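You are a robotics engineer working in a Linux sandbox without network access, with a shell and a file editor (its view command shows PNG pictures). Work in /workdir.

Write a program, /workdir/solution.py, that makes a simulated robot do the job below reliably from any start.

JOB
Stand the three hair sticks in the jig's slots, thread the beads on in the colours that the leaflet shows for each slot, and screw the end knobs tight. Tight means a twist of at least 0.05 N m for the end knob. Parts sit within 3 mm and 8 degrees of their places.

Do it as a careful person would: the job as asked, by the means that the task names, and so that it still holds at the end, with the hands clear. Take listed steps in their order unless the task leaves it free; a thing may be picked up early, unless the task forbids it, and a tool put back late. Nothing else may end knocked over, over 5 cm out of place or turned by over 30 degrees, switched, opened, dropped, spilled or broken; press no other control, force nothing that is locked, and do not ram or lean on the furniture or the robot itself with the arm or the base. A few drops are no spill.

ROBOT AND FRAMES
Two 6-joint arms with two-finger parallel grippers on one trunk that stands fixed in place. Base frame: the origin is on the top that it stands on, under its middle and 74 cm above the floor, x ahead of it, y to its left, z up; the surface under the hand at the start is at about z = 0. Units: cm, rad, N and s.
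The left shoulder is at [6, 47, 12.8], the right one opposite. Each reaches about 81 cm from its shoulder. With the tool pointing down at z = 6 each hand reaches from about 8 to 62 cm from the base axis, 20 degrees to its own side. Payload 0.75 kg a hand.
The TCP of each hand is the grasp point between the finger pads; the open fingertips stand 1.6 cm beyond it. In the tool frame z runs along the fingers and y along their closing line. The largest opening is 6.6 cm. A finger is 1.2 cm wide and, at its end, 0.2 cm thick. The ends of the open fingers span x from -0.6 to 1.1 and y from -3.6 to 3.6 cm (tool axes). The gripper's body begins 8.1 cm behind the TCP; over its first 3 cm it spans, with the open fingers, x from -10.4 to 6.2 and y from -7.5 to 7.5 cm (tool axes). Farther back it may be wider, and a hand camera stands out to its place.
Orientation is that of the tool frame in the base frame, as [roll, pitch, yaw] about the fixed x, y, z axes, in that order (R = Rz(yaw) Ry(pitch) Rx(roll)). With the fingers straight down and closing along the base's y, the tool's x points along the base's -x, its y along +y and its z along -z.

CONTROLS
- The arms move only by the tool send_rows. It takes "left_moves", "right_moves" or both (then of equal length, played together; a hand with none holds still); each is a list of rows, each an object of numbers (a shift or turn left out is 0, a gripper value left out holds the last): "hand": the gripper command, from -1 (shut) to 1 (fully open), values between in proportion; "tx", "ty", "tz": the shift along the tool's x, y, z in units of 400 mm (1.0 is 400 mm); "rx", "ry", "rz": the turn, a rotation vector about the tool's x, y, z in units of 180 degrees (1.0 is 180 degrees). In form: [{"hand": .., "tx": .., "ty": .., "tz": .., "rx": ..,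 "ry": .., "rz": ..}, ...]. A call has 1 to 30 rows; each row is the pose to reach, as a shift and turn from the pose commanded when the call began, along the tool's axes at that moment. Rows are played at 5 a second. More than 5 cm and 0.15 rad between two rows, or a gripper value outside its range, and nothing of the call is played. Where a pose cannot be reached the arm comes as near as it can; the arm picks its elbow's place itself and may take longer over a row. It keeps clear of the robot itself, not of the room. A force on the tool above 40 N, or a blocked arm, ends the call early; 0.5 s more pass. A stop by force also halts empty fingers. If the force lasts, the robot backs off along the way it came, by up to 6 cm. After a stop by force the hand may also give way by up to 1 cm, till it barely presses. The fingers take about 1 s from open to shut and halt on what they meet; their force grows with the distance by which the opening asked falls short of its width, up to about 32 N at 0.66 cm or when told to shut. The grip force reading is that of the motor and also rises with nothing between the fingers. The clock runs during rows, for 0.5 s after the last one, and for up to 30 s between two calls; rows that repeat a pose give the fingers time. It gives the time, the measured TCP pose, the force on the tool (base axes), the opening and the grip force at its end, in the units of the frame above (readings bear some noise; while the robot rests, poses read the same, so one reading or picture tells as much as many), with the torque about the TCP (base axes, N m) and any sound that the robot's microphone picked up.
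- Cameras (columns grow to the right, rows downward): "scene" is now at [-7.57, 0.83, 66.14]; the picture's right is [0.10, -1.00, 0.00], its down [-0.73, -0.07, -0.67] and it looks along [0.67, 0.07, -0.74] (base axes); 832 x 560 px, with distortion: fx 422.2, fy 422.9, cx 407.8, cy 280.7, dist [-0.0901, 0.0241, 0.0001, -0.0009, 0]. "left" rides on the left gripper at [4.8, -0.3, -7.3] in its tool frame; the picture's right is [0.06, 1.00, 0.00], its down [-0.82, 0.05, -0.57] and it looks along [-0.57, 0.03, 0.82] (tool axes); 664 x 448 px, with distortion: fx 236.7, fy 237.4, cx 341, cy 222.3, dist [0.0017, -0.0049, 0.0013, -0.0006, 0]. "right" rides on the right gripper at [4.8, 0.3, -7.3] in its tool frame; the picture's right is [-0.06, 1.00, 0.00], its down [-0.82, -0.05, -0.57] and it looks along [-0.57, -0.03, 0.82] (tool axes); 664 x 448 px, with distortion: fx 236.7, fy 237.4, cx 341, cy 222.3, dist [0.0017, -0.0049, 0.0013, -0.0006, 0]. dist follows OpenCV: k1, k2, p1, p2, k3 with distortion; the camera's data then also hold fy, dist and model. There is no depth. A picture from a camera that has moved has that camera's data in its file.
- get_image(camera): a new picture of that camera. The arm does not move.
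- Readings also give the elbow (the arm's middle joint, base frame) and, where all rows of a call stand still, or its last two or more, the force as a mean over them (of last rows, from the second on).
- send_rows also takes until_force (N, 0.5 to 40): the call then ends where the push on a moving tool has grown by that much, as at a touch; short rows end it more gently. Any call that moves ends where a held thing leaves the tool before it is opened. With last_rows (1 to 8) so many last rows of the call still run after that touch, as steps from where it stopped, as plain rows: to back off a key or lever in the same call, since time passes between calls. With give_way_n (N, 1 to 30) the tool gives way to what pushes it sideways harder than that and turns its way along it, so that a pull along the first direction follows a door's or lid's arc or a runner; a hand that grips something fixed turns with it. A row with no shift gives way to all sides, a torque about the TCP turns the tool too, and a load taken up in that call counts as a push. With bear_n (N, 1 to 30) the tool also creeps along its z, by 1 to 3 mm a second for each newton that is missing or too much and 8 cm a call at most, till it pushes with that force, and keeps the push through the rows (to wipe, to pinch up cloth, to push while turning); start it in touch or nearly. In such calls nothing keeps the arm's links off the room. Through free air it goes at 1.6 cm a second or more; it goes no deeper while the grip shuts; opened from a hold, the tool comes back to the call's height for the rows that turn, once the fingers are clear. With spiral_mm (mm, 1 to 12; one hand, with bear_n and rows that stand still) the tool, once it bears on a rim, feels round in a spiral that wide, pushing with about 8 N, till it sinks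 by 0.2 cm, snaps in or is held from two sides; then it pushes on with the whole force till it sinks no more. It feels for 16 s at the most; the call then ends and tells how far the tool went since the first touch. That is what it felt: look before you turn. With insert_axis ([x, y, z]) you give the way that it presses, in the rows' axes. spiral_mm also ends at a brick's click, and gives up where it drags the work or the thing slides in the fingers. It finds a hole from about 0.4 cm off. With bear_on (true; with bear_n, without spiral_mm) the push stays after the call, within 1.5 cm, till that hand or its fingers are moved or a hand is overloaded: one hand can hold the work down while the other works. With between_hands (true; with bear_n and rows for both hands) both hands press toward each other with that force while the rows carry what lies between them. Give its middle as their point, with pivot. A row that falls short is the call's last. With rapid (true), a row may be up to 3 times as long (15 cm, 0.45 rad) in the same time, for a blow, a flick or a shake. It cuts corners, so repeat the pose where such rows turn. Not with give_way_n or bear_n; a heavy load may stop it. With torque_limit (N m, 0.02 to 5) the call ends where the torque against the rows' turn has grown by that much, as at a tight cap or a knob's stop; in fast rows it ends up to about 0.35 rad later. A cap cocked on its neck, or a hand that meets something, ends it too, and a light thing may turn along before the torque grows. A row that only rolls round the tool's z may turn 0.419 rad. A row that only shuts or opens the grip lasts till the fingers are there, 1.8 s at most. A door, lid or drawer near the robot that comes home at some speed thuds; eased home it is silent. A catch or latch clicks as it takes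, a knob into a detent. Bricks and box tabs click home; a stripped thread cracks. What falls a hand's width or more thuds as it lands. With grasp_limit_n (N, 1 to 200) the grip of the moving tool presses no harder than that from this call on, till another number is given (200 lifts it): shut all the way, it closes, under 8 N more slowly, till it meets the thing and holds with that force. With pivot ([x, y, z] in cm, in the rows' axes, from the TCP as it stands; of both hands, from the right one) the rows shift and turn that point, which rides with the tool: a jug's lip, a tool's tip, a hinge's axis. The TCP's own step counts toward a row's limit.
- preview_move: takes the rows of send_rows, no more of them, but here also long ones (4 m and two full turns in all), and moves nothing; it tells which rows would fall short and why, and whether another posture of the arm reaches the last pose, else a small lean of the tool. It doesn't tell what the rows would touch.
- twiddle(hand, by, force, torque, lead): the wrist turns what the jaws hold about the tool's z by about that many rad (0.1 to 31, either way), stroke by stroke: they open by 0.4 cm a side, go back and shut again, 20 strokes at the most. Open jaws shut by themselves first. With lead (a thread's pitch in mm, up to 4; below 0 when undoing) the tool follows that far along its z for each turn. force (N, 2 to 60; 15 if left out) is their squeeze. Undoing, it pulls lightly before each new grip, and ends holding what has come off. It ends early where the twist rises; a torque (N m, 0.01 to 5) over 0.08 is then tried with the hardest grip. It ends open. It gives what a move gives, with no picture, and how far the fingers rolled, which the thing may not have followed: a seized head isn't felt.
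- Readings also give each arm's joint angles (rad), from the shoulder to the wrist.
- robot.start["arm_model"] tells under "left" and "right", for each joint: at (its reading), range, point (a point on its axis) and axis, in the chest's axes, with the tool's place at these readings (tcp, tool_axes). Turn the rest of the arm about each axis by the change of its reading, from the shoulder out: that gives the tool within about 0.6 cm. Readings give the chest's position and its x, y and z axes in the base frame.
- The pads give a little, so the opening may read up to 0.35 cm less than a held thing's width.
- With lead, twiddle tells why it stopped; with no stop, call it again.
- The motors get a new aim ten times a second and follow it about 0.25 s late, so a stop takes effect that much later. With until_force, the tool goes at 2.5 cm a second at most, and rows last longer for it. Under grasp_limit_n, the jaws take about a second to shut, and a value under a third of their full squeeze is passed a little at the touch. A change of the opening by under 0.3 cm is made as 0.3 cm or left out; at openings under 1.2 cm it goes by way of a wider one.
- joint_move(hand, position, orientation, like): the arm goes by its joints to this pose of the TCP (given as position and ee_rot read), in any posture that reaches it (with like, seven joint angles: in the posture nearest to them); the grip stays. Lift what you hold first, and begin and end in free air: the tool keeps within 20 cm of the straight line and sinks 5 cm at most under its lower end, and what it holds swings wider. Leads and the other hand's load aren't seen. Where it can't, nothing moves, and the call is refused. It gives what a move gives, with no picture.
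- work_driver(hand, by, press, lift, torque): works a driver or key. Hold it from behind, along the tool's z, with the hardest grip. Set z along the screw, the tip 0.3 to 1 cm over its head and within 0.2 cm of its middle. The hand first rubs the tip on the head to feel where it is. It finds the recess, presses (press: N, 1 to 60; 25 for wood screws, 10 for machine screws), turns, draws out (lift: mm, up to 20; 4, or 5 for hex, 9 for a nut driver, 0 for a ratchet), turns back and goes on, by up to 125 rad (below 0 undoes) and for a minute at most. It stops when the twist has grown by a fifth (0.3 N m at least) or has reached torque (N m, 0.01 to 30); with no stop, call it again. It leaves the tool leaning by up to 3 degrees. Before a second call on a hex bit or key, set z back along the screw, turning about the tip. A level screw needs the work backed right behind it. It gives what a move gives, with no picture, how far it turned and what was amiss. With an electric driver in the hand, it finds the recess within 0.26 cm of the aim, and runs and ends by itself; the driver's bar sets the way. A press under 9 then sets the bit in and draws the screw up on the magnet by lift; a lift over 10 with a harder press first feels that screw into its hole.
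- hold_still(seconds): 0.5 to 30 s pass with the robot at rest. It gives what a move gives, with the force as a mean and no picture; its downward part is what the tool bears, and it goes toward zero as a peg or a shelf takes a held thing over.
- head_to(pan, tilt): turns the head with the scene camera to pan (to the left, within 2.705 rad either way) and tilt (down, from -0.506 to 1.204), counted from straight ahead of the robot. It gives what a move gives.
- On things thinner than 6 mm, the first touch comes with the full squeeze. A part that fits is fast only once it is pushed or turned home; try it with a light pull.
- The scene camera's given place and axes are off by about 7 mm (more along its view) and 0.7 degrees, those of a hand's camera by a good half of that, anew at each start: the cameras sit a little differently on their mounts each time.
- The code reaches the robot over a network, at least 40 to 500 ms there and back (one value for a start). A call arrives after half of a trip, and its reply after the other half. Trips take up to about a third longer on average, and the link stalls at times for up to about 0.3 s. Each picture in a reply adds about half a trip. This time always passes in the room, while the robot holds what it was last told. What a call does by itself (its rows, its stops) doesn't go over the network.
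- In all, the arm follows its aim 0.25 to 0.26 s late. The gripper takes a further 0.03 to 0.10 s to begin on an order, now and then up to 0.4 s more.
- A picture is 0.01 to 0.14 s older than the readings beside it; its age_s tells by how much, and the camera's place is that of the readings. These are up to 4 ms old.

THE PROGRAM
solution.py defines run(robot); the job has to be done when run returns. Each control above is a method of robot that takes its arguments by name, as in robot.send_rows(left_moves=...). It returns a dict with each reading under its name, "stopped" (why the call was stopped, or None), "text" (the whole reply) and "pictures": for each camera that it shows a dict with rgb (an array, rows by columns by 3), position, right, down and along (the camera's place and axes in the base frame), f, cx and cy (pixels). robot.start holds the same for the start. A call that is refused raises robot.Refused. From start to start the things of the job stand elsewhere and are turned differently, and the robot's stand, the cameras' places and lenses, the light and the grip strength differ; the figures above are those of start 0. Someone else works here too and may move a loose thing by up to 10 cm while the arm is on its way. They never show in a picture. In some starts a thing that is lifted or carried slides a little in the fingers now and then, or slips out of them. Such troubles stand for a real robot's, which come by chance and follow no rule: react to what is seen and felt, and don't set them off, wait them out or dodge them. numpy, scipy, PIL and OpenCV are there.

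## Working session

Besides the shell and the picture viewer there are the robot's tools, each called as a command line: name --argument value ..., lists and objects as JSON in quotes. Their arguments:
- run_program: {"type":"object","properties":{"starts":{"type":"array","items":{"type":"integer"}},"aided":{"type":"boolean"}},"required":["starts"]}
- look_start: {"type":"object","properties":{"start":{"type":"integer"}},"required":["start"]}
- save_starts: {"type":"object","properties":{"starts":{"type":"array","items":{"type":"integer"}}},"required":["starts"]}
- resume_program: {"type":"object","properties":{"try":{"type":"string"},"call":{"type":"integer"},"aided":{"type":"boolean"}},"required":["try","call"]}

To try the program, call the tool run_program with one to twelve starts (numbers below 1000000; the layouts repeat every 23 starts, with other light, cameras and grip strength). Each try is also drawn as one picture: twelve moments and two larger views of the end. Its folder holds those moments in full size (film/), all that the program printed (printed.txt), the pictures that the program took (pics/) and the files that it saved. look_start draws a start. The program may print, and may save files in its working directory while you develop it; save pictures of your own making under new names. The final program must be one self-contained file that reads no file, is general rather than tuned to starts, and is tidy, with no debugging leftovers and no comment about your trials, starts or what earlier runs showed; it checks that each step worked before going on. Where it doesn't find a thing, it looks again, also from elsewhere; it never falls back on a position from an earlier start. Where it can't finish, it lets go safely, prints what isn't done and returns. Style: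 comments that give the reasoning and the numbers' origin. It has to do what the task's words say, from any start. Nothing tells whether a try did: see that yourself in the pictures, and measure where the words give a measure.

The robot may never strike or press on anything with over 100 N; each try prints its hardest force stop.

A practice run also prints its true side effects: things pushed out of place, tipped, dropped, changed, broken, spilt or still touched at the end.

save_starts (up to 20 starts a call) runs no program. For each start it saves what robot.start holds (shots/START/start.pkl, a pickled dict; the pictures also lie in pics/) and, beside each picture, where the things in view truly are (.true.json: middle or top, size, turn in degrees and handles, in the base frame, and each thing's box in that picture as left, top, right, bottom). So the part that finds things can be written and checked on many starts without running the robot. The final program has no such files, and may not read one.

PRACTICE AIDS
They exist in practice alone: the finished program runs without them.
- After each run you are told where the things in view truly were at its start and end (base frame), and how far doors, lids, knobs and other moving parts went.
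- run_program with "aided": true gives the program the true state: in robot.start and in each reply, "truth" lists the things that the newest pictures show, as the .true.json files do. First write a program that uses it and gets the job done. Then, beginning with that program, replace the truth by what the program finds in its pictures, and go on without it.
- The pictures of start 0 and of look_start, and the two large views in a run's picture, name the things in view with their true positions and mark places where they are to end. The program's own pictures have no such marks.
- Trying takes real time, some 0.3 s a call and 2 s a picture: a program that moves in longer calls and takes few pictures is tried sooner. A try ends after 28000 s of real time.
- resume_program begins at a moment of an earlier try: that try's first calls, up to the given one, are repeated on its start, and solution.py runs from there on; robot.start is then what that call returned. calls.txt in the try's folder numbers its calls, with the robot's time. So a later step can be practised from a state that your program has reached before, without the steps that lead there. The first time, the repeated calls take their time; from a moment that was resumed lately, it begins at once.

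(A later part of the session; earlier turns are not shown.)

run_program --starts '[33,34,46,53]'

```text
start 33: the program ran to its end; ended at 1288 s after 873 calls; force stops 0; side effects: none; picture: runs/036_start33/film.png
truly, at the start (base frame, cm): hair stick middle [31.8, 38.9, 8.6], turned -73.0 degrees; green bead middle [19.3, 10.7, 0.6], turned -105.0 degrees; white bead middle [24.3, 32.6, 0.6], turned 6.0 degrees; pink bead middle [23.8, 10.0, 0.6], turned 124.0 degrees; white bead middle [20.8, 22.1, 0.6], turned -109.0 degrees; hair stick middle [36.4, 38.6, 8.6], turned -138.0 degrees; blue bead middle [22.2, 3.4, 0.6], turned -52.0 degrees; yellow bead middle [28.2, -3.4, 0.6], turned -15.0 degrees; blue bead middle [35.7, 30.7, 0.6], turned 50.0 degrees; white bead middle [35.2, -1.7, 0.6], turned 126.0 degrees; hair stick middle [41.2, 38.0, 8.6], turned -28.0 degrees; pink bead middle [13.4, 21.7, 0.6], turned 161.0 degrees; green bead middle [26.0, 3.9, 0.6], turned 75.0 degrees; yellow bead middle [19.5, 36.3, 0.6], turned 124.0 degrees; pink bead middle [9.5, 24.8, 0.6], turned -54.0 degrees; end knob middle [37.8, 3.8, 0.7], turned -108.0 degrees
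truly, at the end (base frame, cm): hair stick middle [33.0, 11.1, 9.0], turned -91.0 degrees; green bead middle [33.0, 11.1, 13.2], turned -4.0 degrees; white bead middle [33.1, 17.0, 15.6], turned 19.0 degrees; pink bead middle [33.1, 11.1, 12.0], turned 150.0 degrees; white bead middle [33.1, 22.9, 15.6], turned -60.0 degrees; hair stick middle [33.0, 17.0, 9.0], turned -91.0 degrees; blue bead middle [33.0, 17.0, 12.0], turned -4.0 degrees; yellow bead middle [33.0, 17.1, 13.2], turned 35.0 degrees; blue bead middle [33.1, 17.0, 14.4], turned -58.0 degrees; white bead middle [33.1, 22.9, 13.2], turned 153.0 degrees; hair stick middle [33.0, 22.8, 9.0], turned -91.0 degrees; pink bead middle [33.1, 11.1, 15.6], turned -125.0 degrees; green bead middle [33.1, 22.8, 12.0], turned -91.0 degrees; yellow bead middle [33.0, 11.0, 14.4], turned 148.0 degrees; pink bead middle [33.1, 22.9, 14.4], turned 17.0 degrees; end knob middle [33.0, 17.0, 16.9], turned 137.0 degrees
While trying to screw the knob tight in slot 1: stopped in row 7 (left hand): the held thing left the tool.
The job is done.

start 34: the program ran to its end; ended at 1511 s after 918 calls; force stops 0; side effects: none; picture: runs/036_start34/film.png
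truly, at the start (base frame, cm): hair stick middle [27.4, 44.1, 8.6], turned -86.0 degrees; green bead middle [41.3, 34.3, 0.6], turned -24.0 degrees; white bead middle [30.3, 25.3, 0.6], turned 138.0 degrees; pink bead middle [25.9, 1.6, 0.6], turned 107.0 degrees; white bead middle [44.4, 30.6, 0.6], turned 99.0 degrees; hair stick middle [31.7, 42.8, 8.6], turned -151.0 degrees; blue bead middle [46.0, 13.2, 0.6], turned -71.0 degrees; yellow bead middle [23.4, -9.5, 0.6], turned 81.0 degrees; blue bead middle [20.6, 12.8, 0.6], turned 174.0 degrees; white bead middle [51.9, -7.7, 0.6], turned -173.0 degrees; hair stick middle [36.3, 41.1, 8.6], turned -41.0 degrees; pink bead middle [24.1, 20.3, 0.6], turned -46.0 degrees; green bead middle [22.9, 24.3, 0.6], turned -123.0 degrees; yellow bead middle [43.1, 48.4, 0.6], turned 161.0 degrees; pink bead middle [49.8, 26.1, 0.6], turned 166.0 degrees; end knob middle [44.2, 3.4, 0.7], turned 111.0 degrees
truly, at the end (base frame, cm): hair stick middle [38.0, 11.2, 9.0], turned -91.0 degrees; green bead middle [38.0, 22.8, 12.0], turned 4.0 degrees; white bead middle [38.1, 22.8, 15.6], turned -72.0 degrees; pink bead middle [38.0, 11.1, 15.6], turned 161.0 degrees; white bead middle [38.1, 22.8, 13.2], turned 130.0 degrees; hair stick middle [38.0, 17.0, 9.0], turned -93.0 degrees; blue bead middle [38.0, 17.0, 12.0], turned -59.0 degrees; yellow bead middle [37.9, 17.0, 13.2], turned 167.0 degrees; blue bead middle [38.0, 16.9, 14.4], turned -121.0 degrees; white bead middle [38.0, 16.9, 15.6], turned -81.0 degrees; hair stick middle [38.0, 22.8, 9.0], turned -89.0 degrees; pink bead middle [38.0, 22.9, 14.4], turned 14.0 degrees; green bead middle [38.0, 11.1, 13.2], turned 179.0 degrees; yellow bead middle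 [38.0, 11.1, 14.4], turned 159.0 degrees; pink bead middle [38.0, 11.1, 12.0], turned -134.0 degrees; end knob middle [38.1, 22.8, 16.9], turned 100.0 degrees
The job is done.

start 46: the program ran to its end; ended at 1671 s after 965 calls; force stops 0; side effects: none; picture: runs/036_start46/film.png
truly, at the start (base frame, cm): hair stick middle [29.3, 40.2, 8.6], turned -66.0 degrees; green bead middle [36.2, 2.2, 0.6], turned 155.0 degrees; white bead middle [45.8, 31.3, 0.6], turned -161.0 degrees; pink bead middle [44.6, -0.5, 0.6], turned -46.0 degrees; white bead middle [45.9, 35.8, 0.6], turned 124.0 degrees; hair stick middle [33.8, 40.5, 8.6], turned -131.0 degrees; blue bead middle [25.3, 8.1, 0.6], turned -64.0 degrees; yellow bead middle [39.9, -8.3, 0.6], turned -71.0 degrees; blue bead middle [32.2, 32.1, 0.6], turned 19.0 degrees; white bead middle [48.4, -10.3, 0.6], turned -110.0 degrees; hair stick middle [38.8, 40.6, 8.6], turned -21.0 degrees; pink bead middle [44.8, 40.0, 0.6], turned 142.0 degrees; green bead middle [40.5, 14.0, 0.6], turned -53.0 degrees; yellow bead middle [41.8, 9.2, 0.6], turned 57.0 degrees; pink bead middle [28.4, -2.7, 0.6], turned -164.0 degrees; end knob middle [31.8, -1.7, 0.7], turned -160.0 degrees
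truly, at the end (base frame, cm): hair stick middle [33.0, 11.2, 9.0], turned -90.0 degrees; green bead middle [33.1, 22.9, 12.0], turned 180.0 degrees; white bead middle [33.2, 22.9, 15.6], turned -84.0 degrees; pink bead middle [33.2, 22.9, 14.4], turned 129.0 degrees; white bead middle [33.2, 22.9, 13.2], turned -150.0 degrees; hair stick middle [33.0, 17.0, 9.0], turned -91.0 degrees; blue bead middle [33.1, 17.1, 14.4], turned 116.0 degrees; yellow bead middle [33.1, 17.1, 13.2], turned 47.0 degrees; blue bead middle [33.1, 17.1, 12.0], turned 59.0 degrees; white bead middle [33.1, 17.0, 15.6], turned -11.0 degrees; hair stick middle [33.1, 22.8, 9.0], turned -90.0 degrees; pink bead middle [32.9, 11.1, 12.0], turned 110.0 degrees; green bead middle [32.9, 11.2, 13.2], turned -14.0 degrees; yellow bead middle [32.9, 11.2, 14.4], turned 88.0 degrees; pink bead middle [32.9, 11.2, 15.6], turned -152.0 degrees; end knob middle [33.1, 17.0, 16.9], turned -111.0 degrees
The job is done.

start 53: the program ran to its end; ended at 1564 s after 917 calls; force stops 0; side effects: none; picture: runs/036_start53/film.png
truly, at the start (base frame, cm): hair stick middle [30.0, 47.0, 8.6], turned -73.0 degrees; green bead middle [40.9, 22.6, 0.6], turned 91.0 degrees; white bead middle [22.0, 38.8, 0.6], turned 55.0 degrees; pink bead middle [23.8, 8.6, 0.6], turned -112.0 degrees; white bead middle [22.4, 15.7, 0.6], turned -63.0 degrees; hair stick middle [34.6, 46.7, 8.6], turned -138.0 degrees; blue bead middle [21.3, 21.8, 0.6], turned 173.0 degrees; yellow bead middle [14.0, 5.8, 0.6], turned 133.0 degrees; blue bead middle [40.9, 9.9, 0.6], turned 145.0 degrees; white bead middle [43.3, 3.8, 0.6], turned -92.0 degrees; hair stick middle [39.4, 46.1, 8.6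], turned -28.0 degrees; pink bead middle [47.4, 47.9, 0.6], turned 123.0 degrees; green bead middle [20.1, 31.7, 0.6], turned -44.0 degrees; yellow bead middle [44.7, 10.6, 0.6], turned 103.0 degrees; pink bead middle [12.4, 11.2, 0.6], turned -15.0 degrees; end knob middle [45.7, 15.0, 0.7], turned -102.0 degrees
truly, at the end (base frame, cm): hair stick middle [32.9, 16.3, 9.0], turned -89.0 degrees; green bead middle [33.1, 27.8, 12.0], turned 94.0 degrees; white bead middle [33.1, 22.1, 15.6], turned 49.0 degrees; pink bead middle [33.1, 27.8, 14.4], turned -54.0 degrees; white bead middle [33.1, 27.8, 15.6], turned 11.0 degrees; hair stick middle [33.1, 22.0, 9.0], turned -89.0 degrees; blue bead middle [33.1, 22.0, 12.0], turned -119.0 degrees; yellow bead middle [32.9, 16.3, 14.4], turned -152.0 degrees; blue bead middle [33.1, 22.0, 14.4], turned 178.0 degrees; white bead middle [33.1, 27.8, 13.2], turned -13.0 degrees; hair stick middle [33.1, 27.8, 9.0], turned -90.0 degrees; pink bead middle [32.9, 16.3, 12.0], turned 121.0 degrees; green bead middle [32.9, 16.3, 13.2], turned 6.0 degrees; yellow bead middle [33.1, 22.0, 13.2], turned -107.0 degrees; pink bead middle [32.9, 16.3, 15.6], turned -132.0 degrees; end knob middle [33.1, 27.8, 16.9], turned -15.0 degrees
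While trying to thread bead 4 in slot 1: stopped in row 8 (left hand): the held thing left the tool.
The job is done.
```

```bash
cd /workdir; cmp solution.py hist/built_a.py && echo same; ls runs | tail -5; cat runs/036_start33/printed.txt; ls runs/036_start33 runs/036_start33/film
```

```text
same
035_start25
036_start33
036_start34
036_start46
036_start53
While trying to screw the knob tight in slot 1: stopped in row 7 (left hand): the held thing left the tool.
The job is done.
runs/036_start33:
calls.txt
film
film.png
pics
printed.txt
solution.py

runs/036_start33/film:
00_0s.png
01_65s.png
02_125s.png
03_195s.png
04_204s.png
05_295s.png
06_404s.png
07_502s.png
08_622s.png
09_853s.png
10_1053s.png
11_1288s.png
```

View /workdir/runs/036_start33/film.png

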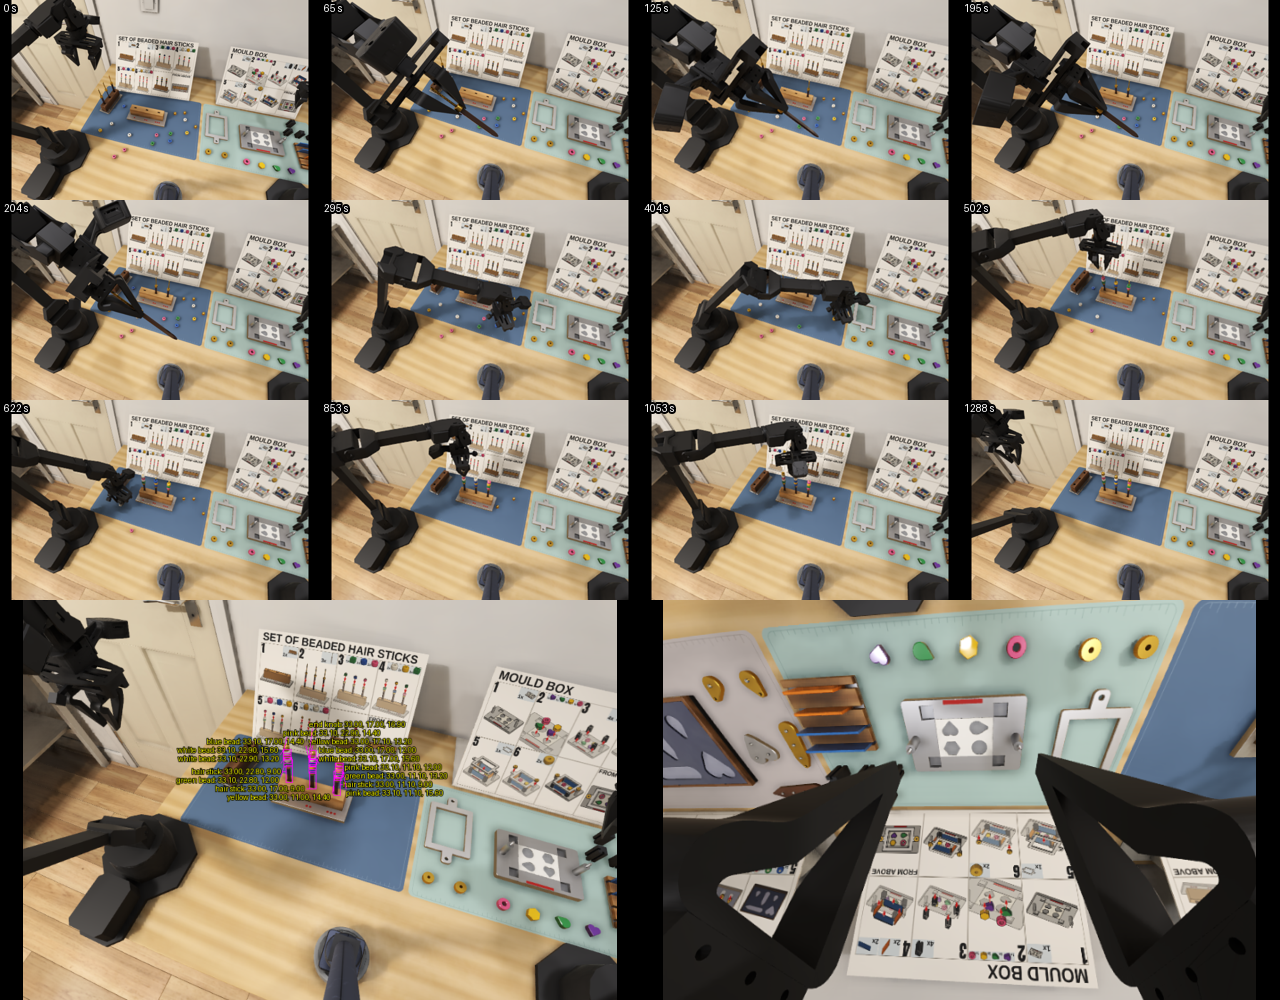

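run_program --starts '[12,13,14,15]'

```text
start 12: the program ran to its end; ended at 1622 s after 956 calls; force stops 0; side effects: none; picture: runs/037_start12/film.png
truly, at the start (base frame, cm): hair stick middle [19.1, 45.6, 8.6], turned -83.0 degrees; green bead middle [43.9, 23.2, 0.6], turned 142.0 degrees; white bead middle [21.5, 27.6, 0.6], turned 59.0 degrees; pink bead middle [39.8, 3.7, 0.6], turned 159.0 degrees; white bead middle [16.1, 26.7, 0.6], turned 32.0 degrees; hair stick middle [24.1, 44.3, 8.6], turned -98.0 degrees; blue bead middle [21.6, 18.4, 0.6], turned 178.0 degrees; yellow bead middle [34.9, -6.7, 0.6], turned -168.0 degrees; blue bead middle [23.6, 35.5, 0.6], turned -161.0 degrees; white bead middle [21.1, -3.2, 0.6], turned 78.0 degrees; hair stick middle [28.2, 43.2, 8.6], turned -38.0 degrees; pink bead middle [16.0, 13.2, 0.6], turned -36.0 degrees; green bead middle [30.1, 29.9, 0.6], turned -56.0 degrees; yellow bead middle [44.7, 16.9, 0.6], turned 78.0 degrees; pink bead middle [28.3, 33.8, 0.6], turned -117.0 degrees; end knob middle [41.6, 8.3, 0.7], turned -74.0 degrees
truly, at the end (base frame, cm): hair stick middle [33.0, 11.2, 9.0], turned -90.0 degrees; green bead middle [32.9, 22.9, 12.0], turned 93.0 degrees; white bead middle [32.8, 22.8, 13.2], turned 102.0 degrees; pink bead middle [33.1, 11.2, 12.0], turned -156.0 degrees; white bead middle [33.1, 16.9, 15.6], turned 74.0 degrees; hair stick middle [33.0, 17.0, 9.0], turned -91.0 degrees; blue bead middle [33.1, 16.9, 12.0], turned -124.0 degrees; yellow bead middle [33.1, 11.2, 14.4], turned -77.0 degrees; blue bead middle [33.1, 16.9, 14.4], turned -134.0 degrees; white bead middle [32.8, 22.9, 15.6], turned 148.0 degrees; hair stick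 middle [32.9, 22.8, 9.0], turned -89.0 degrees; pink bead middle [33.1, 11.2, 15.6], turned 30.0 degrees; green bead middle [33.1, 11.2, 13.2], turned 179.0 degrees; yellow bead middle [33.1, 16.9, 13.2], turned 129.0 degrees; pink bead middle [32.8, 22.8, 14.4], turned -88.0 degrees; end knob middle [32.8, 22.9, 16.9], turned -38.0 degrees
While trying to thread bead 3 in slot 2: the fingers missed the blue part.
While trying to thread bead 3 in slot 3: the bead did not slide down the pin.
The job is done.

start 13: the program ran to its end; ended at 1698 s after 1037 calls; force stops 0; side effects: none; picture: runs/037_start13/film.png
truly, at the start (base frame, cm): hair stick middle [31.4, 31.4, 8.6], turned -37.0 degrees; green bead middle [32.4, -0.3, 0.6], turned 39.0 degrees; white bead middle [31.4, 11.3, 0.6], turned 73.0 degrees; pink bead middle [46.9, -6.0, 0.6], turned -15.0 degrees; white bead middle [46.2, 27.6, 0.6], turned 127.0 degrees; hair stick middle [35.3, 33.8, 8.6], turned -102.0 degrees; blue bead middle [24.5, 37.9, 0.6], turned 63.0 degrees; yellow bead middle [34.4, -7.3, 0.6], turned 132.0 degrees; blue bead middle [26.8, 17.8, 0.6], turned 178.0 degrees; white bead middle [53.7, -10.0, 0.6], turned 91.0 degrees; hair stick middle [39.6, 36.2, 8.6], turned 8.0 degrees; pink bead middle [47.5, 32.9, 0.6], turned 162.0 degrees; green bead middle [17.3, 22.5, 0.6], turned -136.0 degrees; yellow bead middle [48.0, 18.0, 0.6], turned -79.0 degrees; pink bead middle [24.6, 23.4, 0.6], turned -150.0 degrees; end knob middle [40.3, 1.1, 0.7], turned -97.0 degrees
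truly, at the end (base frame, cm): hair stick middle [38.0, 11.1, 9.0], turned -90.0 degrees; green bead middle [38.0, 22.8, 12.0], turned 97.0 degrees; white bead middle [38.0, 22.8, 15.6], turned -134.0 degrees; pink bead middle [37.9, 11.1, 12.0], turned 113.0 degrees; white bead middle [38.0, 22.8, 13.2], turned 149.0 degrees; hair stick middle [38.0, 17.0, 9.0], turned -90.0 degrees; blue bead middle [38.1, 17.0, 14.4], turned 55.0 degrees; yellow bead middle [38.0, 16.9, 13.2], turned -171.0 degrees; blue bead middle [38.0, 16.9, 12.0], turned -123.0 degrees; white bead middle [38.1, 17.0, 15.6], turned -174.0 degrees; hair stick middle [38.0, 22.8, 9.0], turned -91.0 degrees; pink bead middle [38.0, 11.0, 15.6], turned 126.0 degrees; green bead middle [38.0, 11.0, 13.2], turned -147.0 degrees; yellow bead middle [38.0, 11.0, 14.4], turned -78.0 degrees; pink bead middle [38.0, 22.8, 14.4], turned -98.0 degrees; end knob middle [38.0, 22.8, 16.9], turned -48.0 degrees
While trying to stand a stick in slot 3: the blade did not go into the slot.
While trying to thread bead 1 in slot 3: the pink part is no longer in place.
The job is done.

start 14: the program ran to its end; ended at 1485 s after 888 calls; force stops 0; side effects: none; picture: runs/037_start14/film.png
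truly, at the start (base frame, cm): hair stick middle [29.6, 32.3, 8.6], turned -62.0 degrees; green bead middle [23.5, 27.4, 0.6], turned -21.0 degrees; white bead middle [25.2, 20.2, 0.6], turned 82.0 degrees; pink bead middle [22.5, 4.7, 0.6], turned 163.0 degrees; white bead middle [23.0, 31.2, 0.6], turned 165.0 degrees; hair stick middle [34.1, 32.9, 8.6], turned -127.0 degrees; blue bead middle [44.3, 19.7, 0.6], turned 100.0 degrees; yellow bead middle [42.5, -5.9, 0.6], turned 150.0 degrees; blue bead middle [41.3, 15.5, 0.6], turned 147.0 degrees; white bead middle [37.3, -5.7, 0.6], turned 3.0 degrees; hair stick middle [39.0, 33.2, 8.6], turned -17.0 degrees; pink bead middle [16.5, 17.5, 0.6], turned -24.0 degrees; green bead middle [36.1, 3.8, 0.6], turned -61.0 degrees; yellow bead middle [42.0, 10.9, 0.6], turned 95.0 degrees; pink bead middle [22.8, 11.2, 0.6], turned -29.0 degrees; end knob middle [40.5, 7.5, 0.7], turned -72.0 degrees
truly, at the end (base frame, cm): hair stick middle [33.0, 11.2, 9.0], turned -90.0 degrees; green bead middle [33.1, 11.3, 13.2], turned 90.0 degrees; white bead middle [33.2, 22.8, 15.6], turned -79.0 degrees; pink bead middle [33.2, 22.7, 14.4], turned -130.0 degrees; white bead middle [33.1, 16.9, 15.6], turned 159.0 degrees; hair stick middle [33.0, 17.0, 9.0], turned -91.0 degrees; blue bead middle [33.1, 17.0, 12.0], turned 178.0 degrees; yellow bead middle [33.1, 17.0, 13.2], turned -93.0 degrees; blue bead middle [33.1, 17.0, 14.4], turned 114.0 degrees; white bead middle [33.2, 22.7, 13.2], turned -112.0 degrees; hair stick middle [33.1, 22.8, 9.0], turned -92.0 degrees; pink bead middle [33.0, 11.3, 15.6], turned 38.0 degrees; green bead middle [33.2, 22.7, 12.0], turned -7.0 degrees; yellow bead middle [33.1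, 11.3, 14.4], turned 60.0 degrees; pink bead middle [33.1, 11.3, 12.0], turned 43.0 degrees; end knob middle [33.2, 22.7, 16.9], turned -99.0 degrees
While trying to thread bead 1 in slot 3: the bead did not slide down the pin.
The job is done.

start 15: the program ran to its end; ended at 1540 s after 993 calls; force stops 0; side effects: none; picture: runs/037_start15/film.png
truly, at the start (base frame, cm): hair stick middle [26.9, 41.0, 8.6], turned -83.0 degrees; green bead middle [21.9, 1.1, 0.6], turned -32.0 degrees; white bead middle [23.1, 24.2, 0.6], turned 134.0 degrees; pink bead middle [32.9, -5.6, 0.6], turned 115.0 degrees; white bead middle [18.2, 28.4, 0.6], turned -40.0 degrees; hair stick middle [31.4, 39.9, 8.6], turned -148.0 degrees; blue bead middle [36.8, 31.7, 0.6], turned 119.0 degrees; yellow bead middle [49.3, -9.2, 0.6], turned 171.0 degrees; blue bead middle [23.1, 10.7, 0.6], turned -168.0 degrees; white bead middle [52.6, -5.0, 0.6], turned 98.0 degrees; hair stick middle [36.1, 38.5, 8.6], turned -38.0 degrees; pink bead middle [42.0, 3.7, 0.6], turned -37.0 degrees; green bead middle [17.5, 7.4, 0.6], turned 180.0 degrees; yellow bead middle [44.2, 48.4, 0.6], turned -52.0 degrees; pink bead middle [23.1, 31.6, 0.6], turned -163.0 degrees; end knob middle [38.3, 4.0, 0.7], turned -100.0 degrees
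truly, at the end (base frame, cm): hair stick middle [32.9, 11.2, 9.0], turned -90.0 degrees; green bead middle [33.1, 22.9, 12.0], turned -1.0 degrees; white bead middle [33.1, 23.0, 13.2], turned -168.0 degrees; pink bead middle [33.1, 23.0, 14.4], turned -152.0 degrees; white bead middle [33.1, 23.0, 15.6], turned 15.0 degrees; hair stick middle [32.9, 17.0, 9.0], turned -89.0 degrees; blue bead middle [32.9, 17.0, 12.0], turned 59.0 degrees; yellow bead middle [32.9, 11.2, 14.4], turned -167.0 degrees; blue bead middle [32.8, 17.0, 14.4], turned -130.0 degrees; white bead middle [32.8, 17.0, 15.6], turned -66.0 degrees; hair stick middle [33.1, 22.9, 9.0], turned -90.0 degrees; pink bead middle [32.8, 11.2, 12.0], turned 16.0 degrees; green bead middle [32.8, 11.2, 13.2], turned -86.0 degrees; yellow bead middle [32.8, 17.0, 13.2], turned -55.0 degrees; pink bead middle [32.8, 11.2, 15.6], turned -149.0 degrees; end knob middle [32.8, 11.2, 16.9], turned -43.0 degrees
The job is done.
```

```bash
cd /workdir; ls runs/037_start12/pics | grep png | wc -l; ls runs/037_start12/pics | grep png | head -16 | tr '\n' ' '; ls runs/037_start12/pics | grep png | tail -6 | tr '\n' ' '; python -c "
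import cv2,glob
print(cv2.imread(sorted(glob.glob('runs/037_start12/film/*.png'))[-1]).shape)"; tail -5 runs/037_start12/calls.txt
```

```text
213
000_left.png 000_right.png 000_scene.png 001_left.png 006_right.png 012_scene.png 014_left.png 017_left.png 020_left.png 022_left.png 025_left.png 027_left.png 030_left.png 033_left.png 035_left.png 038_left.png 952_left.png 960_left.png 968_left.png 982_left.png 993_left.png 995_left.png (400, 640, 3)
952 1613.6 s send_rows
953 1615.4 s send_rows
954 1615.7 s get_image
955 1617.2 s send_rows
956 1621.7 s send_rows
```

run_program --starts '[16,17,18,19,20,21]'

```text
start 16: the program ran to its end; ended at 1294 s after 888 calls; force stops 0; side effects: none; picture: runs/038_start16/film.png
truly, at the start (base frame, cm): hair stick middle [28.0, 44.2, 8.6], turned -61.0 degrees; green bead middle [26.1, 14.4, 0.6], turned 19.0 degrees; white bead middle [18.8, 9.2, 0.6], turned -143.0 degrees; pink bead middle [46.1, 9.7, 0.6], turned -93.0 degrees; white bead middle [24.0, 26.8, 0.6], turned -69.0 degrees; hair stick middle [32.5, 44.9, 8.6], turned -126.0 degrees; blue bead middle [41.0, 8.0, 0.6], turned 165.0 degrees; yellow bead middle [43.8, -8.8, 0.6], turned 42.0 degrees; blue bead middle [18.2, 34.8, 0.6], turned 179.0 degrees; white bead middle [23.3, 3.3, 0.6], turned 168.0 degrees; hair stick middle [37.4, 45.3, 8.6], turned -16.0 degrees; pink bead middle [45.3, 21.0, 0.6], turned 130.0 degrees; green bead middle [18.3, 16.3, 0.6], turned 165.0 degrees; yellow bead middle [23.0, 18.5, 0.6], turned 35.0 degrees; pink bead middle [35.4, 32.0, 0.6], turned -91.0 degrees; end knob middle [42.5, 15.7, 0.7], turned -63.0 degrees
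truly, at the end (base frame, cm): hair stick middle [32.9, 11.2, 9.0], turned -91.0 degrees; green bead middle [33.1, 22.8, 12.0], turned -179.0 degrees; white bead middle [33.1, 17.2, 15.6], turned -90.0 degrees; pink bead middle [32.9, 11.0, 15.6], turned -9.0 degrees; white bead middle [33.1, 22.8, 13.2], turned 5.0 degrees; hair stick middle [33.0, 17.1, 9.0], turned -91.0 degrees; blue bead middle [33.1, 17.2, 14.4], turned -138.0 degrees; yellow bead middle [33.0, 17.2, 13.2], turned 105.0 degrees; blue bead middle [33.1, 17.1, 12.0], turned -109.0 degrees; white bead middle [33.0, 22.7, 15.6], turned -118.0 degrees; hair stick middle [33.0, 22.8, 9.0], turned -90.0 degrees; pink bead middle [33.1, 22.8, 14.4], turned -159.0 degrees; green bead middle [32.9, 11.1, 13.2], turned -92.0 degrees; yellow bead middle [32.8, 11.1, 14.4], turned 91.0 degrees; pink bead middle [32.9, 11.1, 12.0], turned -33.0 degrees; end knob middle [33.1, 22.8, 16.9], turned -26.0 degrees
The job is done.

start 17: the program ran to its end; ended at 1384 s after 871 calls; force stops 0; side effects: none; picture: runs/038_start17/film.png
truly, at the start (base frame, cm): hair stick middle [35.1, 41.1, 8.6], turned -82.0 degrees; green bead middle [10.5, 14.4, 0.6], turned -159.0 degrees; white bead middle [23.4, 50.0, 0.6], turned 163.0 degrees; pink bead middle [37.8, 4.5, 0.6], turned 125.0 degrees; white bead middle [20.9, 39.7, 0.6], turned -170.0 degrees; hair stick middle [39.6, 40.2, 8.6], turned -147.0 degrees; blue bead middle [23.4, 16.9, 0.6], turned -40.0 degrees; yellow bead middle [23.7, -2.1, 0.6], turned 4.0 degrees; blue bead middle [43.2, 13.0, 0.6], turned -22.0 degrees; white bead middle [43.3, 1.4, 0.6], turned -8.0 degrees; hair stick middle [44.3, 38.8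, 8.6], turned -37.0 degrees; pink bead middle [20.8, 24.7, 0.6], turned -103.0 degrees; green bead middle [22.0, 43.8, 0.6], turned -91.0 degrees; yellow bead middle [40.1, 31.3, 0.6], turned 79.0 degrees; pink bead middle [15.4, 28.0, 0.6], turned 161.0 degrees; end knob middle [34.6, 10.2, 0.7], turned -88.0 degrees
truly, at the end (base frame, cm): hair stick middle [33.1, 16.2, 9.0], turned -90.0 degrees; green bead middle [33.1, 27.8, 12.0], turned -92.0 degrees; white bead middle [33.2, 22.0, 15.6], turned 135.0 degrees; pink bead middle [33.1, 16.3, 12.0], turned -168.0 degrees; white bead middle [33.2, 27.8, 15.6], turned -118.0 degrees; hair stick middle [33.1, 22.0, 9.0], turned -90.0 degrees; blue bead middle [33.2, 21.9, 14.4], turned 6.0 degrees; yellow bead middle [33.1, 16.3, 14.4], turned 78.0 degrees; blue bead middle [33.2, 22.0, 12.0], turned 57.0 degrees; white bead middle [33.2, 27.8, 13.2], turned 3.0 degrees; hair stick middle [33.1, 27.8, 9.0], turned -90.0 degrees; pink bead middle [33.2, 27.8, 14.4], turned -63.0 degrees; green bead middle [33.1, 16.3, 13.2], turned -88.0 degrees; yellow bead middle [33.1, 22.0, 13.2], turned 111.0 degrees; pink bead middle [33.1, 16.3, 15.6], turned -141.0 degrees; end knob middle [33.2, 22.0, 16.9], turned -55.0 degrees
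While trying to thread bead 3 in slot 2: the part was not made out in the hand.
While trying to thread bead 3 in slot 3: the bead did not slide down the pin.
The job is done.

start 18: the program ran to its end; ended at 1470 s after 872 calls; force stops 0; side effects: none; picture: runs/038_start18/film.png
truly, at the start (base frame, cm): hair stick middle [19.6, 37.6, 8.6], turned -91.0 degrees; green bead middle [44.1, 23.9, 0.6], turned -9.0 degrees; white bead middle [19.0, 14.7, 0.6], turned -136.0 degrees; pink bead middle [22.4, 2.1, 0.6], turned 109.0 degrees; white bead middle [35.3, 2.4, 0.6], turned 34.0 degrees; hair stick middle [23.9, 35.9, 8.6], turned -156.0 degrees; blue bead middle [17.0, 9.4, 0.6], turned 157.0 degrees; yellow bead middle [21.3, -3.5, 0.6], turned -116.0 degrees; blue bead middle [40.6, 28.9, 0.6], turned 135.0 degrees; white bead middle [43.0, -9.4, 0.6], turned 8.0 degrees; hair stick middle [28.3, 33.8, 8.6], turned -46.0 degrees; pink bead middle [35.0, 36.2, 0.6], turned -171.0 degrees; green bead middle [25.4, 24.8, 0.6], turned 156.0 degrees; yellow bead middle [25.5, 49.4, 0.6], turned -166.0 degrees; pink bead middle [26.2, 13.4, 0.6], turned -8.0 degrees; end knob middle [45.8, 13.8, 0.7], turned -95.0 degrees
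truly, at the end (base frame, cm): hair stick middle [33.0, 11.2, 9.0], turned -91.0 degrees; green bead middle [33.1, 22.8, 12.0], turned 93.0 degrees; white bead middle [33.2, 22.9, 15.6], turned -82.0 degrees; pink bead middle [33.2, 22.8, 14.4], turned -176.0 degrees; white bead middle [33.2, 22.8, 13.2], turned 100.0 degrees; hair stick middle [33.1, 17.0, 9.0], turned -91.0 degrees; blue bead middle [33.1, 17.1, 12.0], turned -136.0 degrees; yellow bead middle [33.1, 17.0, 13.2], turned -28.0 degrees; blue bead middle [33.1, 17.0, 14.4], turned -167.0 degrees; white bead middle [33.1, 17.1, 15.6], turned 110.0 degrees; hair stick middle [33.1, 22.8, 9.0], turned -90.0 degrees; pink bead middle [33.0, 11.3, 12.0], turned -157.0 degrees; green bead middle [33.0, 11.3, 13.2], turned -4.0 degrees; yellow bead middle [33.0, 11.3, 14.4], turned 174.0 degrees; pink bead middle [33.0, 11.3, 15.6], turned 138.0 degrees; end knob middle [33.1, 17.0, 16.9], turned -22.0 degrees
The job is done.

start 19: the program ran to its end; ended at 1015 s after 646 calls; force stops 0; side effects: none; picture: runs/038_start19/film.png
truly, at the start (base frame, cm): hair stick middle [33.4, 38.0, 8.6], turned -68.0 degrees; green bead middle [15.5, 22.4, 0.6], turned -134.0 degrees; white bead middle [17.5, 37.4, 0.6], turned 118.0 degrees; pink bead middle [36.5, -9.2, 0.6], turned -111.0 degrees; white bead middle [26.2, 0.4, 0.6], turned 99.0 degrees; hair stick middle [38.0, 38.2, 8.6], turned -133.0 degrees; blue bead middle [26.8, 36.0, 0.6], turned -91.0 degrees; yellow bead middle [27.2, -6.2, 0.6], turned 1.0 degrees; blue bead middle [45.5, 4.1, 0.6], turned 95.0 degrees; white bead middle [11.9, -3.5, 0.6], turned -29.0 degrees; hair stick middle [42.9, 38.0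, 8.6], turned -23.0 degrees; pink bead middle [25.4, 24.1, 0.6], turned -151.0 degrees; green bead middle [18.2, 5.9, 0.6], turned 163.0 degrees; yellow bead middle [28.6, 31.8, 0.6], turned 13.0 degrees; pink bead middle [13.7, 16.0, 0.6], turned 93.0 degrees; end knob middle [33.0, -2.8, 0.7], turned -83.0 degrees
truly, at the end (base frame, cm): white bead middle [17.5, 37.4, 0.6], turned 118.0 degrees; hair stick middle [33.0, 17.0, 9.0], turned -95.0 degrees; blue bead middle [33.0, 17.0, 12.0], turned -116.0 degrees; hair stick middle [33.1, 22.7, 9.0], turned -91.0 degrees; pink bead middle [33.0, 11.2, 12.0], turned -15.0 degrees; pink bead middle [13.7, 16.0, 0.6], turned 93.0 degrees; end knob middle [33.0, -2.8, 0.7], turned -83.0 degrees; end knob middle [44.7, 9.7, 0.7], turned -88.0 degrees; hexagon master middle [20.2, -36.4, 0.6], turned -70.0 degrees; ring master middle [20.5, -30.1, 0.6], turned -90.0 degrees; moulding base plate middle [32.5, -37.6, 3.3], turned -90.0 degrees; teardrop master middle [20.5, -42.6, 0.6], turned -30.0 degrees; thumb nut middle [21.2, -13.6, 0.8], turned -90.0 degrees; thumb nut middle [21.2, -20.6, 0.8], turned -90.0 degrees; corner post middle [38.8, -51.1, 2.2], turned -90.0 degrees; beading jig middle [33.0, 17.0, 2.8], turned -90.0 degrees
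While trying to thread bead 4 in slot 1: the left arm fell short.
While trying to thread bead 4 in slot 1: the left arm fell short.
While trying to thread bead 4 in slot 2: the left arm fell short.
While trying to thread bead 4 in slot 2: the left arm fell short.
While trying to thread bead 4 in slot 2: no clear way for the left hand to [ 7.4 -4.7  6.6].
While trying to thread bead 4 in slot 2: no clear way for the left hand to [22.1  8.8 19.2].
While trying to thread bead 4 in slot 2: no clear way for the left hand to [32.3 16.9 21.2].
While trying to thread bead 4 in slot 2: no clear way for the left hand to [32.3 16.9 21.2].
While trying to thread bead 4 in slot 2: no clear way for the left hand to [32.3 16.9 21.2].
Gave up: could not thread bead 4 in slot 2.
Gave up: no clear way for the left hand to [20. 51. 30.].
Not done: thread bead 4 in slot 2; thread bead 4 in slot 3; screw the knob tight in slot 1; screw the knob tight in slot 2; screw the knob tight in slot 3; set the stick in slot 1 upright; set the stick in slot 2 upright; set the stick in slot 3 upright

start 20: the program ran to its end; ended at 1488 s after 911 calls; force stops 0; side effects: none; picture: runs/038_start20/film.png
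truly, at the start (base frame, cm): hair stick middle [29.3, 39.4, 8.6], turned -61.0 degrees; green bead middle [14.2, 3.4, 0.6], turned 154.0 degrees; white bead middle [48.8, 46.5, 0.6], turned -150.0 degrees; pink bead middle [38.8, -2.7, 0.6], turned 149.0 degrees; white bead middle [17.7, 17.9, 0.6], turned 145.0 degrees; hair stick middle [33.8, 40.1, 8.6], turned -126.0 degrees; blue bead middle [43.5, 18.0, 0.6], turned 159.0 degrees; yellow bead middle [32.2, -3.3, 0.6], turned 53.0 degrees; blue bead middle [45.8, 25.0, 0.6], turned -75.0 degrees; white bead middle [54.2, -9.3, 0.6], turned 103.0 degrees; hair stick middle [38.7, 40.5, 8.6], turned -16.0 degrees; pink bead middle [39.6, 34.0, 0.6], turned -107.0 degrees; green bead middle [23.4, 25.0, 0.6], turned 16.0 degrees; yellow bead middle [16.8, 29.1, 0.6], turned 116.0 degrees; pink bead middle [44.7, 12.3, 0.6], turned 167.0 degrees; end knob middle [32.4, 2.4, 0.7], turned -54.0 degrees
truly, at the end (base frame, cm): hair stick middle [33.0, 11.2, 9.0], turned -90.0 degrees; green bead middle [33.0, 11.2, 13.2], turned 172.0 degrees; white bead middle [33.0, 22.7, 15.6], turned -157.0 degrees; pink bead middle [33.0, 11.2, 15.6], turned -11.0 degrees; white bead middle [33.0, 22.8, 13.2], turned -146.0 degrees; hair stick middle [33.0, 17.0, 9.0], turned -90.0 degrees; blue bead middle [33.1, 17.0, 14.4], turned 177.0 degrees; yellow bead middle [33.0, 11.2, 14.4], turned 104.0 degrees; blue bead middle [33.0, 17.0, 12.0], turned 0.0 degrees; white bead middle [33.1, 16.9, 15.6], turned -92.0 degrees; hair stick middle [33.0, 22.8, 9.0], turned -91.0 degrees; pink bead middle [33.0, 22.8, 14.4], turned -67.0 degrees; green bead middle [33.0, 22.8, 12.0], turned -3.0 degrees; yellow bead middle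 [33.0, 17.0, 13.2], turned 171.0 degrees; pink bead middle [33.1, 11.2, 12.0], turned -150.0 degrees; end knob middle [33.0, 22.8, 16.9], turned -6.0 degrees
The job is done.

start 21: the program ran to its end; ended at 1407 s after 890 calls; force stops 0; side effects: none; picture: runs/038_start21/film.png
truly, at the start (base frame, cm): hair stick middle [35.4, 42.9, 8.6], turned -49.0 degrees; green bead middle [18.8, -0.7, 0.6], turned -62.0 degrees; white bead middle [34.8, 30.6, 0.6], turned -21.0 degrees; pink bead middle [43.3, 5.6, 0.6], turned -3.0 degrees; white bead middle [24.1, 2.8, 0.6], turned -178.0 degrees; hair stick middle [39.7, 44.5, 8.6], turned -114.0 degrees; blue bead middle [24.0, 9.0, 0.6], turned -148.0 degrees; yellow bead middle [17.7, -5.7, 0.6], turned -11.0 degrees; blue bead middle [40.9, 9.1, 0.6], turned -63.0 degrees; white bead middle [43.5, 1.6, 0.6], turned -176.0 degrees; hair stick middle [44.4, 45.9, 8.6], turned -4.0 degrees; pink bead middle [28.6, 41.3, 0.6], turned 55.0 degrees; green bead middle [21.1, 19.0, 0.6], turned -78.0 degrees; yellow bead middle [20.5, 28.7, 0.6], turned 173.0 degrees; pink bead middle [13.4, 17.5, 0.6], turned -100.0 degrees; end knob middle [27.6, 1.1, 0.7], turned -76.0 degrees
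truly, at the end (base frame, cm): hair stick middle [32.9, 11.2, 9.0], turned -91.0 degrees; green bead middle [32.8, 11.2, 13.2], turned -5.0 degrees; white bead middle [33.0, 22.9, 15.6], turned -71.0 degrees; pink bead middle [32.9, 11.1, 12.0], turned 84.0 degrees; white bead middle [33.2, 17.1, 15.6], turned -143.0 degrees; hair stick middle [33.1, 17.0, 9.0], turned -91.0 degrees; blue bead middle [33.2, 17.1, 14.4], turned -133.0 degrees; yellow bead middle [32.8, 11.2, 14.4], turned 53.0 degrees; blue bead middle [33.1, 17.1, 12.0], turned -3.0 degrees; white bead middle [33.0, 22.9, 13.2], turned 146.0 degrees; hair stick middle [33.0, 22.9, 9.0], turned -90.0 degrees; pink bead middle [33.0, 22.9, 14.4], turned 35.0 degrees; green bead middle [33.0, 22.9, 12.0], turned -2.0 degrees; yellow bead middle [33.1, 17.1, 13.2], turned -151.0 degrees; pink bead middle [32.8, 11.2, 15.6], turned -38.0 degrees; end knob middle [33.1, 17.1, 16.9], turned -29.0 degrees
While trying to screw the knob tight in slot 1: the knob part is no longer in place.
The job is done.
```

```bash
cd /workdir; sed -n 575,646p runs/038_start19/calls.txt | tr '\n' ';' | cut -c1-2600; echo; ls -t runs/038_start19/pics | grep png | sort -t_ -k1 -n | tail -28 | tr '\n' ' '; ls runs/038_start19/film; cat runs/038_start19/pics/$(ls runs/038_start19/pics | grep json | sort -t_ -k1 -n | tail -1) | cut -c1-700
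```

```text
575 831.8 s head_to;576 831.9 s get_image;577 836.5 s send_rows;578 836.7 s get_image;579 839.6 s send_rows;580 841.3 s send_rows;581 841.4 s get_image;582 842.4 s send_rows;583 844.2 s send_rows;584 848.2 s send_rows;585 848.3 s get_image;586 849.2 s joint_move;587 851.9 s send_rows;588 852.1 s get_image;589 856.0 s send_rows;590 857.6 s head_to;591 857.8 s get_image;592 860.0 s head_to;593 860.1 s get_image;594 862.9 s head_to;595 863.0 s get_image;596 867.9 s send_rows;597 868.0 s get_image;598 871.5 s send_rows;599 871.6 s get_image;600 890.9 s send_rows;601 891.0 s get_image;602 897.4 s send_rows;603 897.6 s get_image;604 900.9 s send_rows;605 901.0 s get_image;606 904.5 s send_rows;607 904.7 s get_image;608 909.4 s send_rows;609 909.5 s get_image;610 916.1 s send_rows;611 916.2 s get_image;612 922.9 s send_rows;613 923.0 s get_image;614 929.5 s send_rows;615 929.7 s get_image;616 935.0 s send_rows;617 936.6 s head_to;618 936.7 s get_image;619 939.0 s head_to;620 939.2 s get_image;621 941.9 s head_to;622 942.0 s get_image;623 947.0 s send_rows;624 947.1 s get_image;625 961.8 s send_rows;626 965.8 s send_rows;627 966.0 s get_image;628 968.8 s send_rows;629 968.9 s get_image;630 972.8 s send_rows;631 974.5 s head_to;632 974.6 s get_image;633 976.9 s head_to;634 977.0 s get_image;635 979.8 s head_to;636 980.0 s get_image;637 984.9 s send_rows;638 985.0 s get_image;639 988.3 s send_rows;640 988.4 s get_image;641 992.9 s send_rows;642 993.0 s get_image;643 1009.2 s send_rows;644 1009.3 s get_image;645 1011.8 s send_rows;646 1014.9 s send_rows;

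633_left.png 636_left.png 639_scene.png 641_scene.png 643_scene.png 645_left.png 647_left.png 649_left.png 651_left.png 653_left.png 655_left.png 658_left.png 660_left.png 662_left.png 664_left.png 667_scene.png 669_scene.png 671_scene.png 673_left.png 676_left.png 678_left.png 681_scene.png 683_scene.png 685_scene.png 687_left.png 689_left.png 691_left.png 693_left.png 00_0s.png
01_80s.png
02_144s.png
03_213s.png
04_283s.png
05_438s.png
06_542s.png
07_743s.png
08_858s.png
09_939s.png
10_975s.png
11_1015s.png
{"position": [9.7, -3.96, 15.93], "right": [0.482, 0.8761, -0.0129], "down": [0.8754, -0.4821, -0.035], "along": [-0.0369, 0.0056, -0.9993], "f": 236.7, "cx": 341.0, "cy": 222.3, "fy": 237.4, "dist": [0.0017, -0.0049, 0.0013, -0.0006, 0], "model": "radial", "age_s": 0.063}
```

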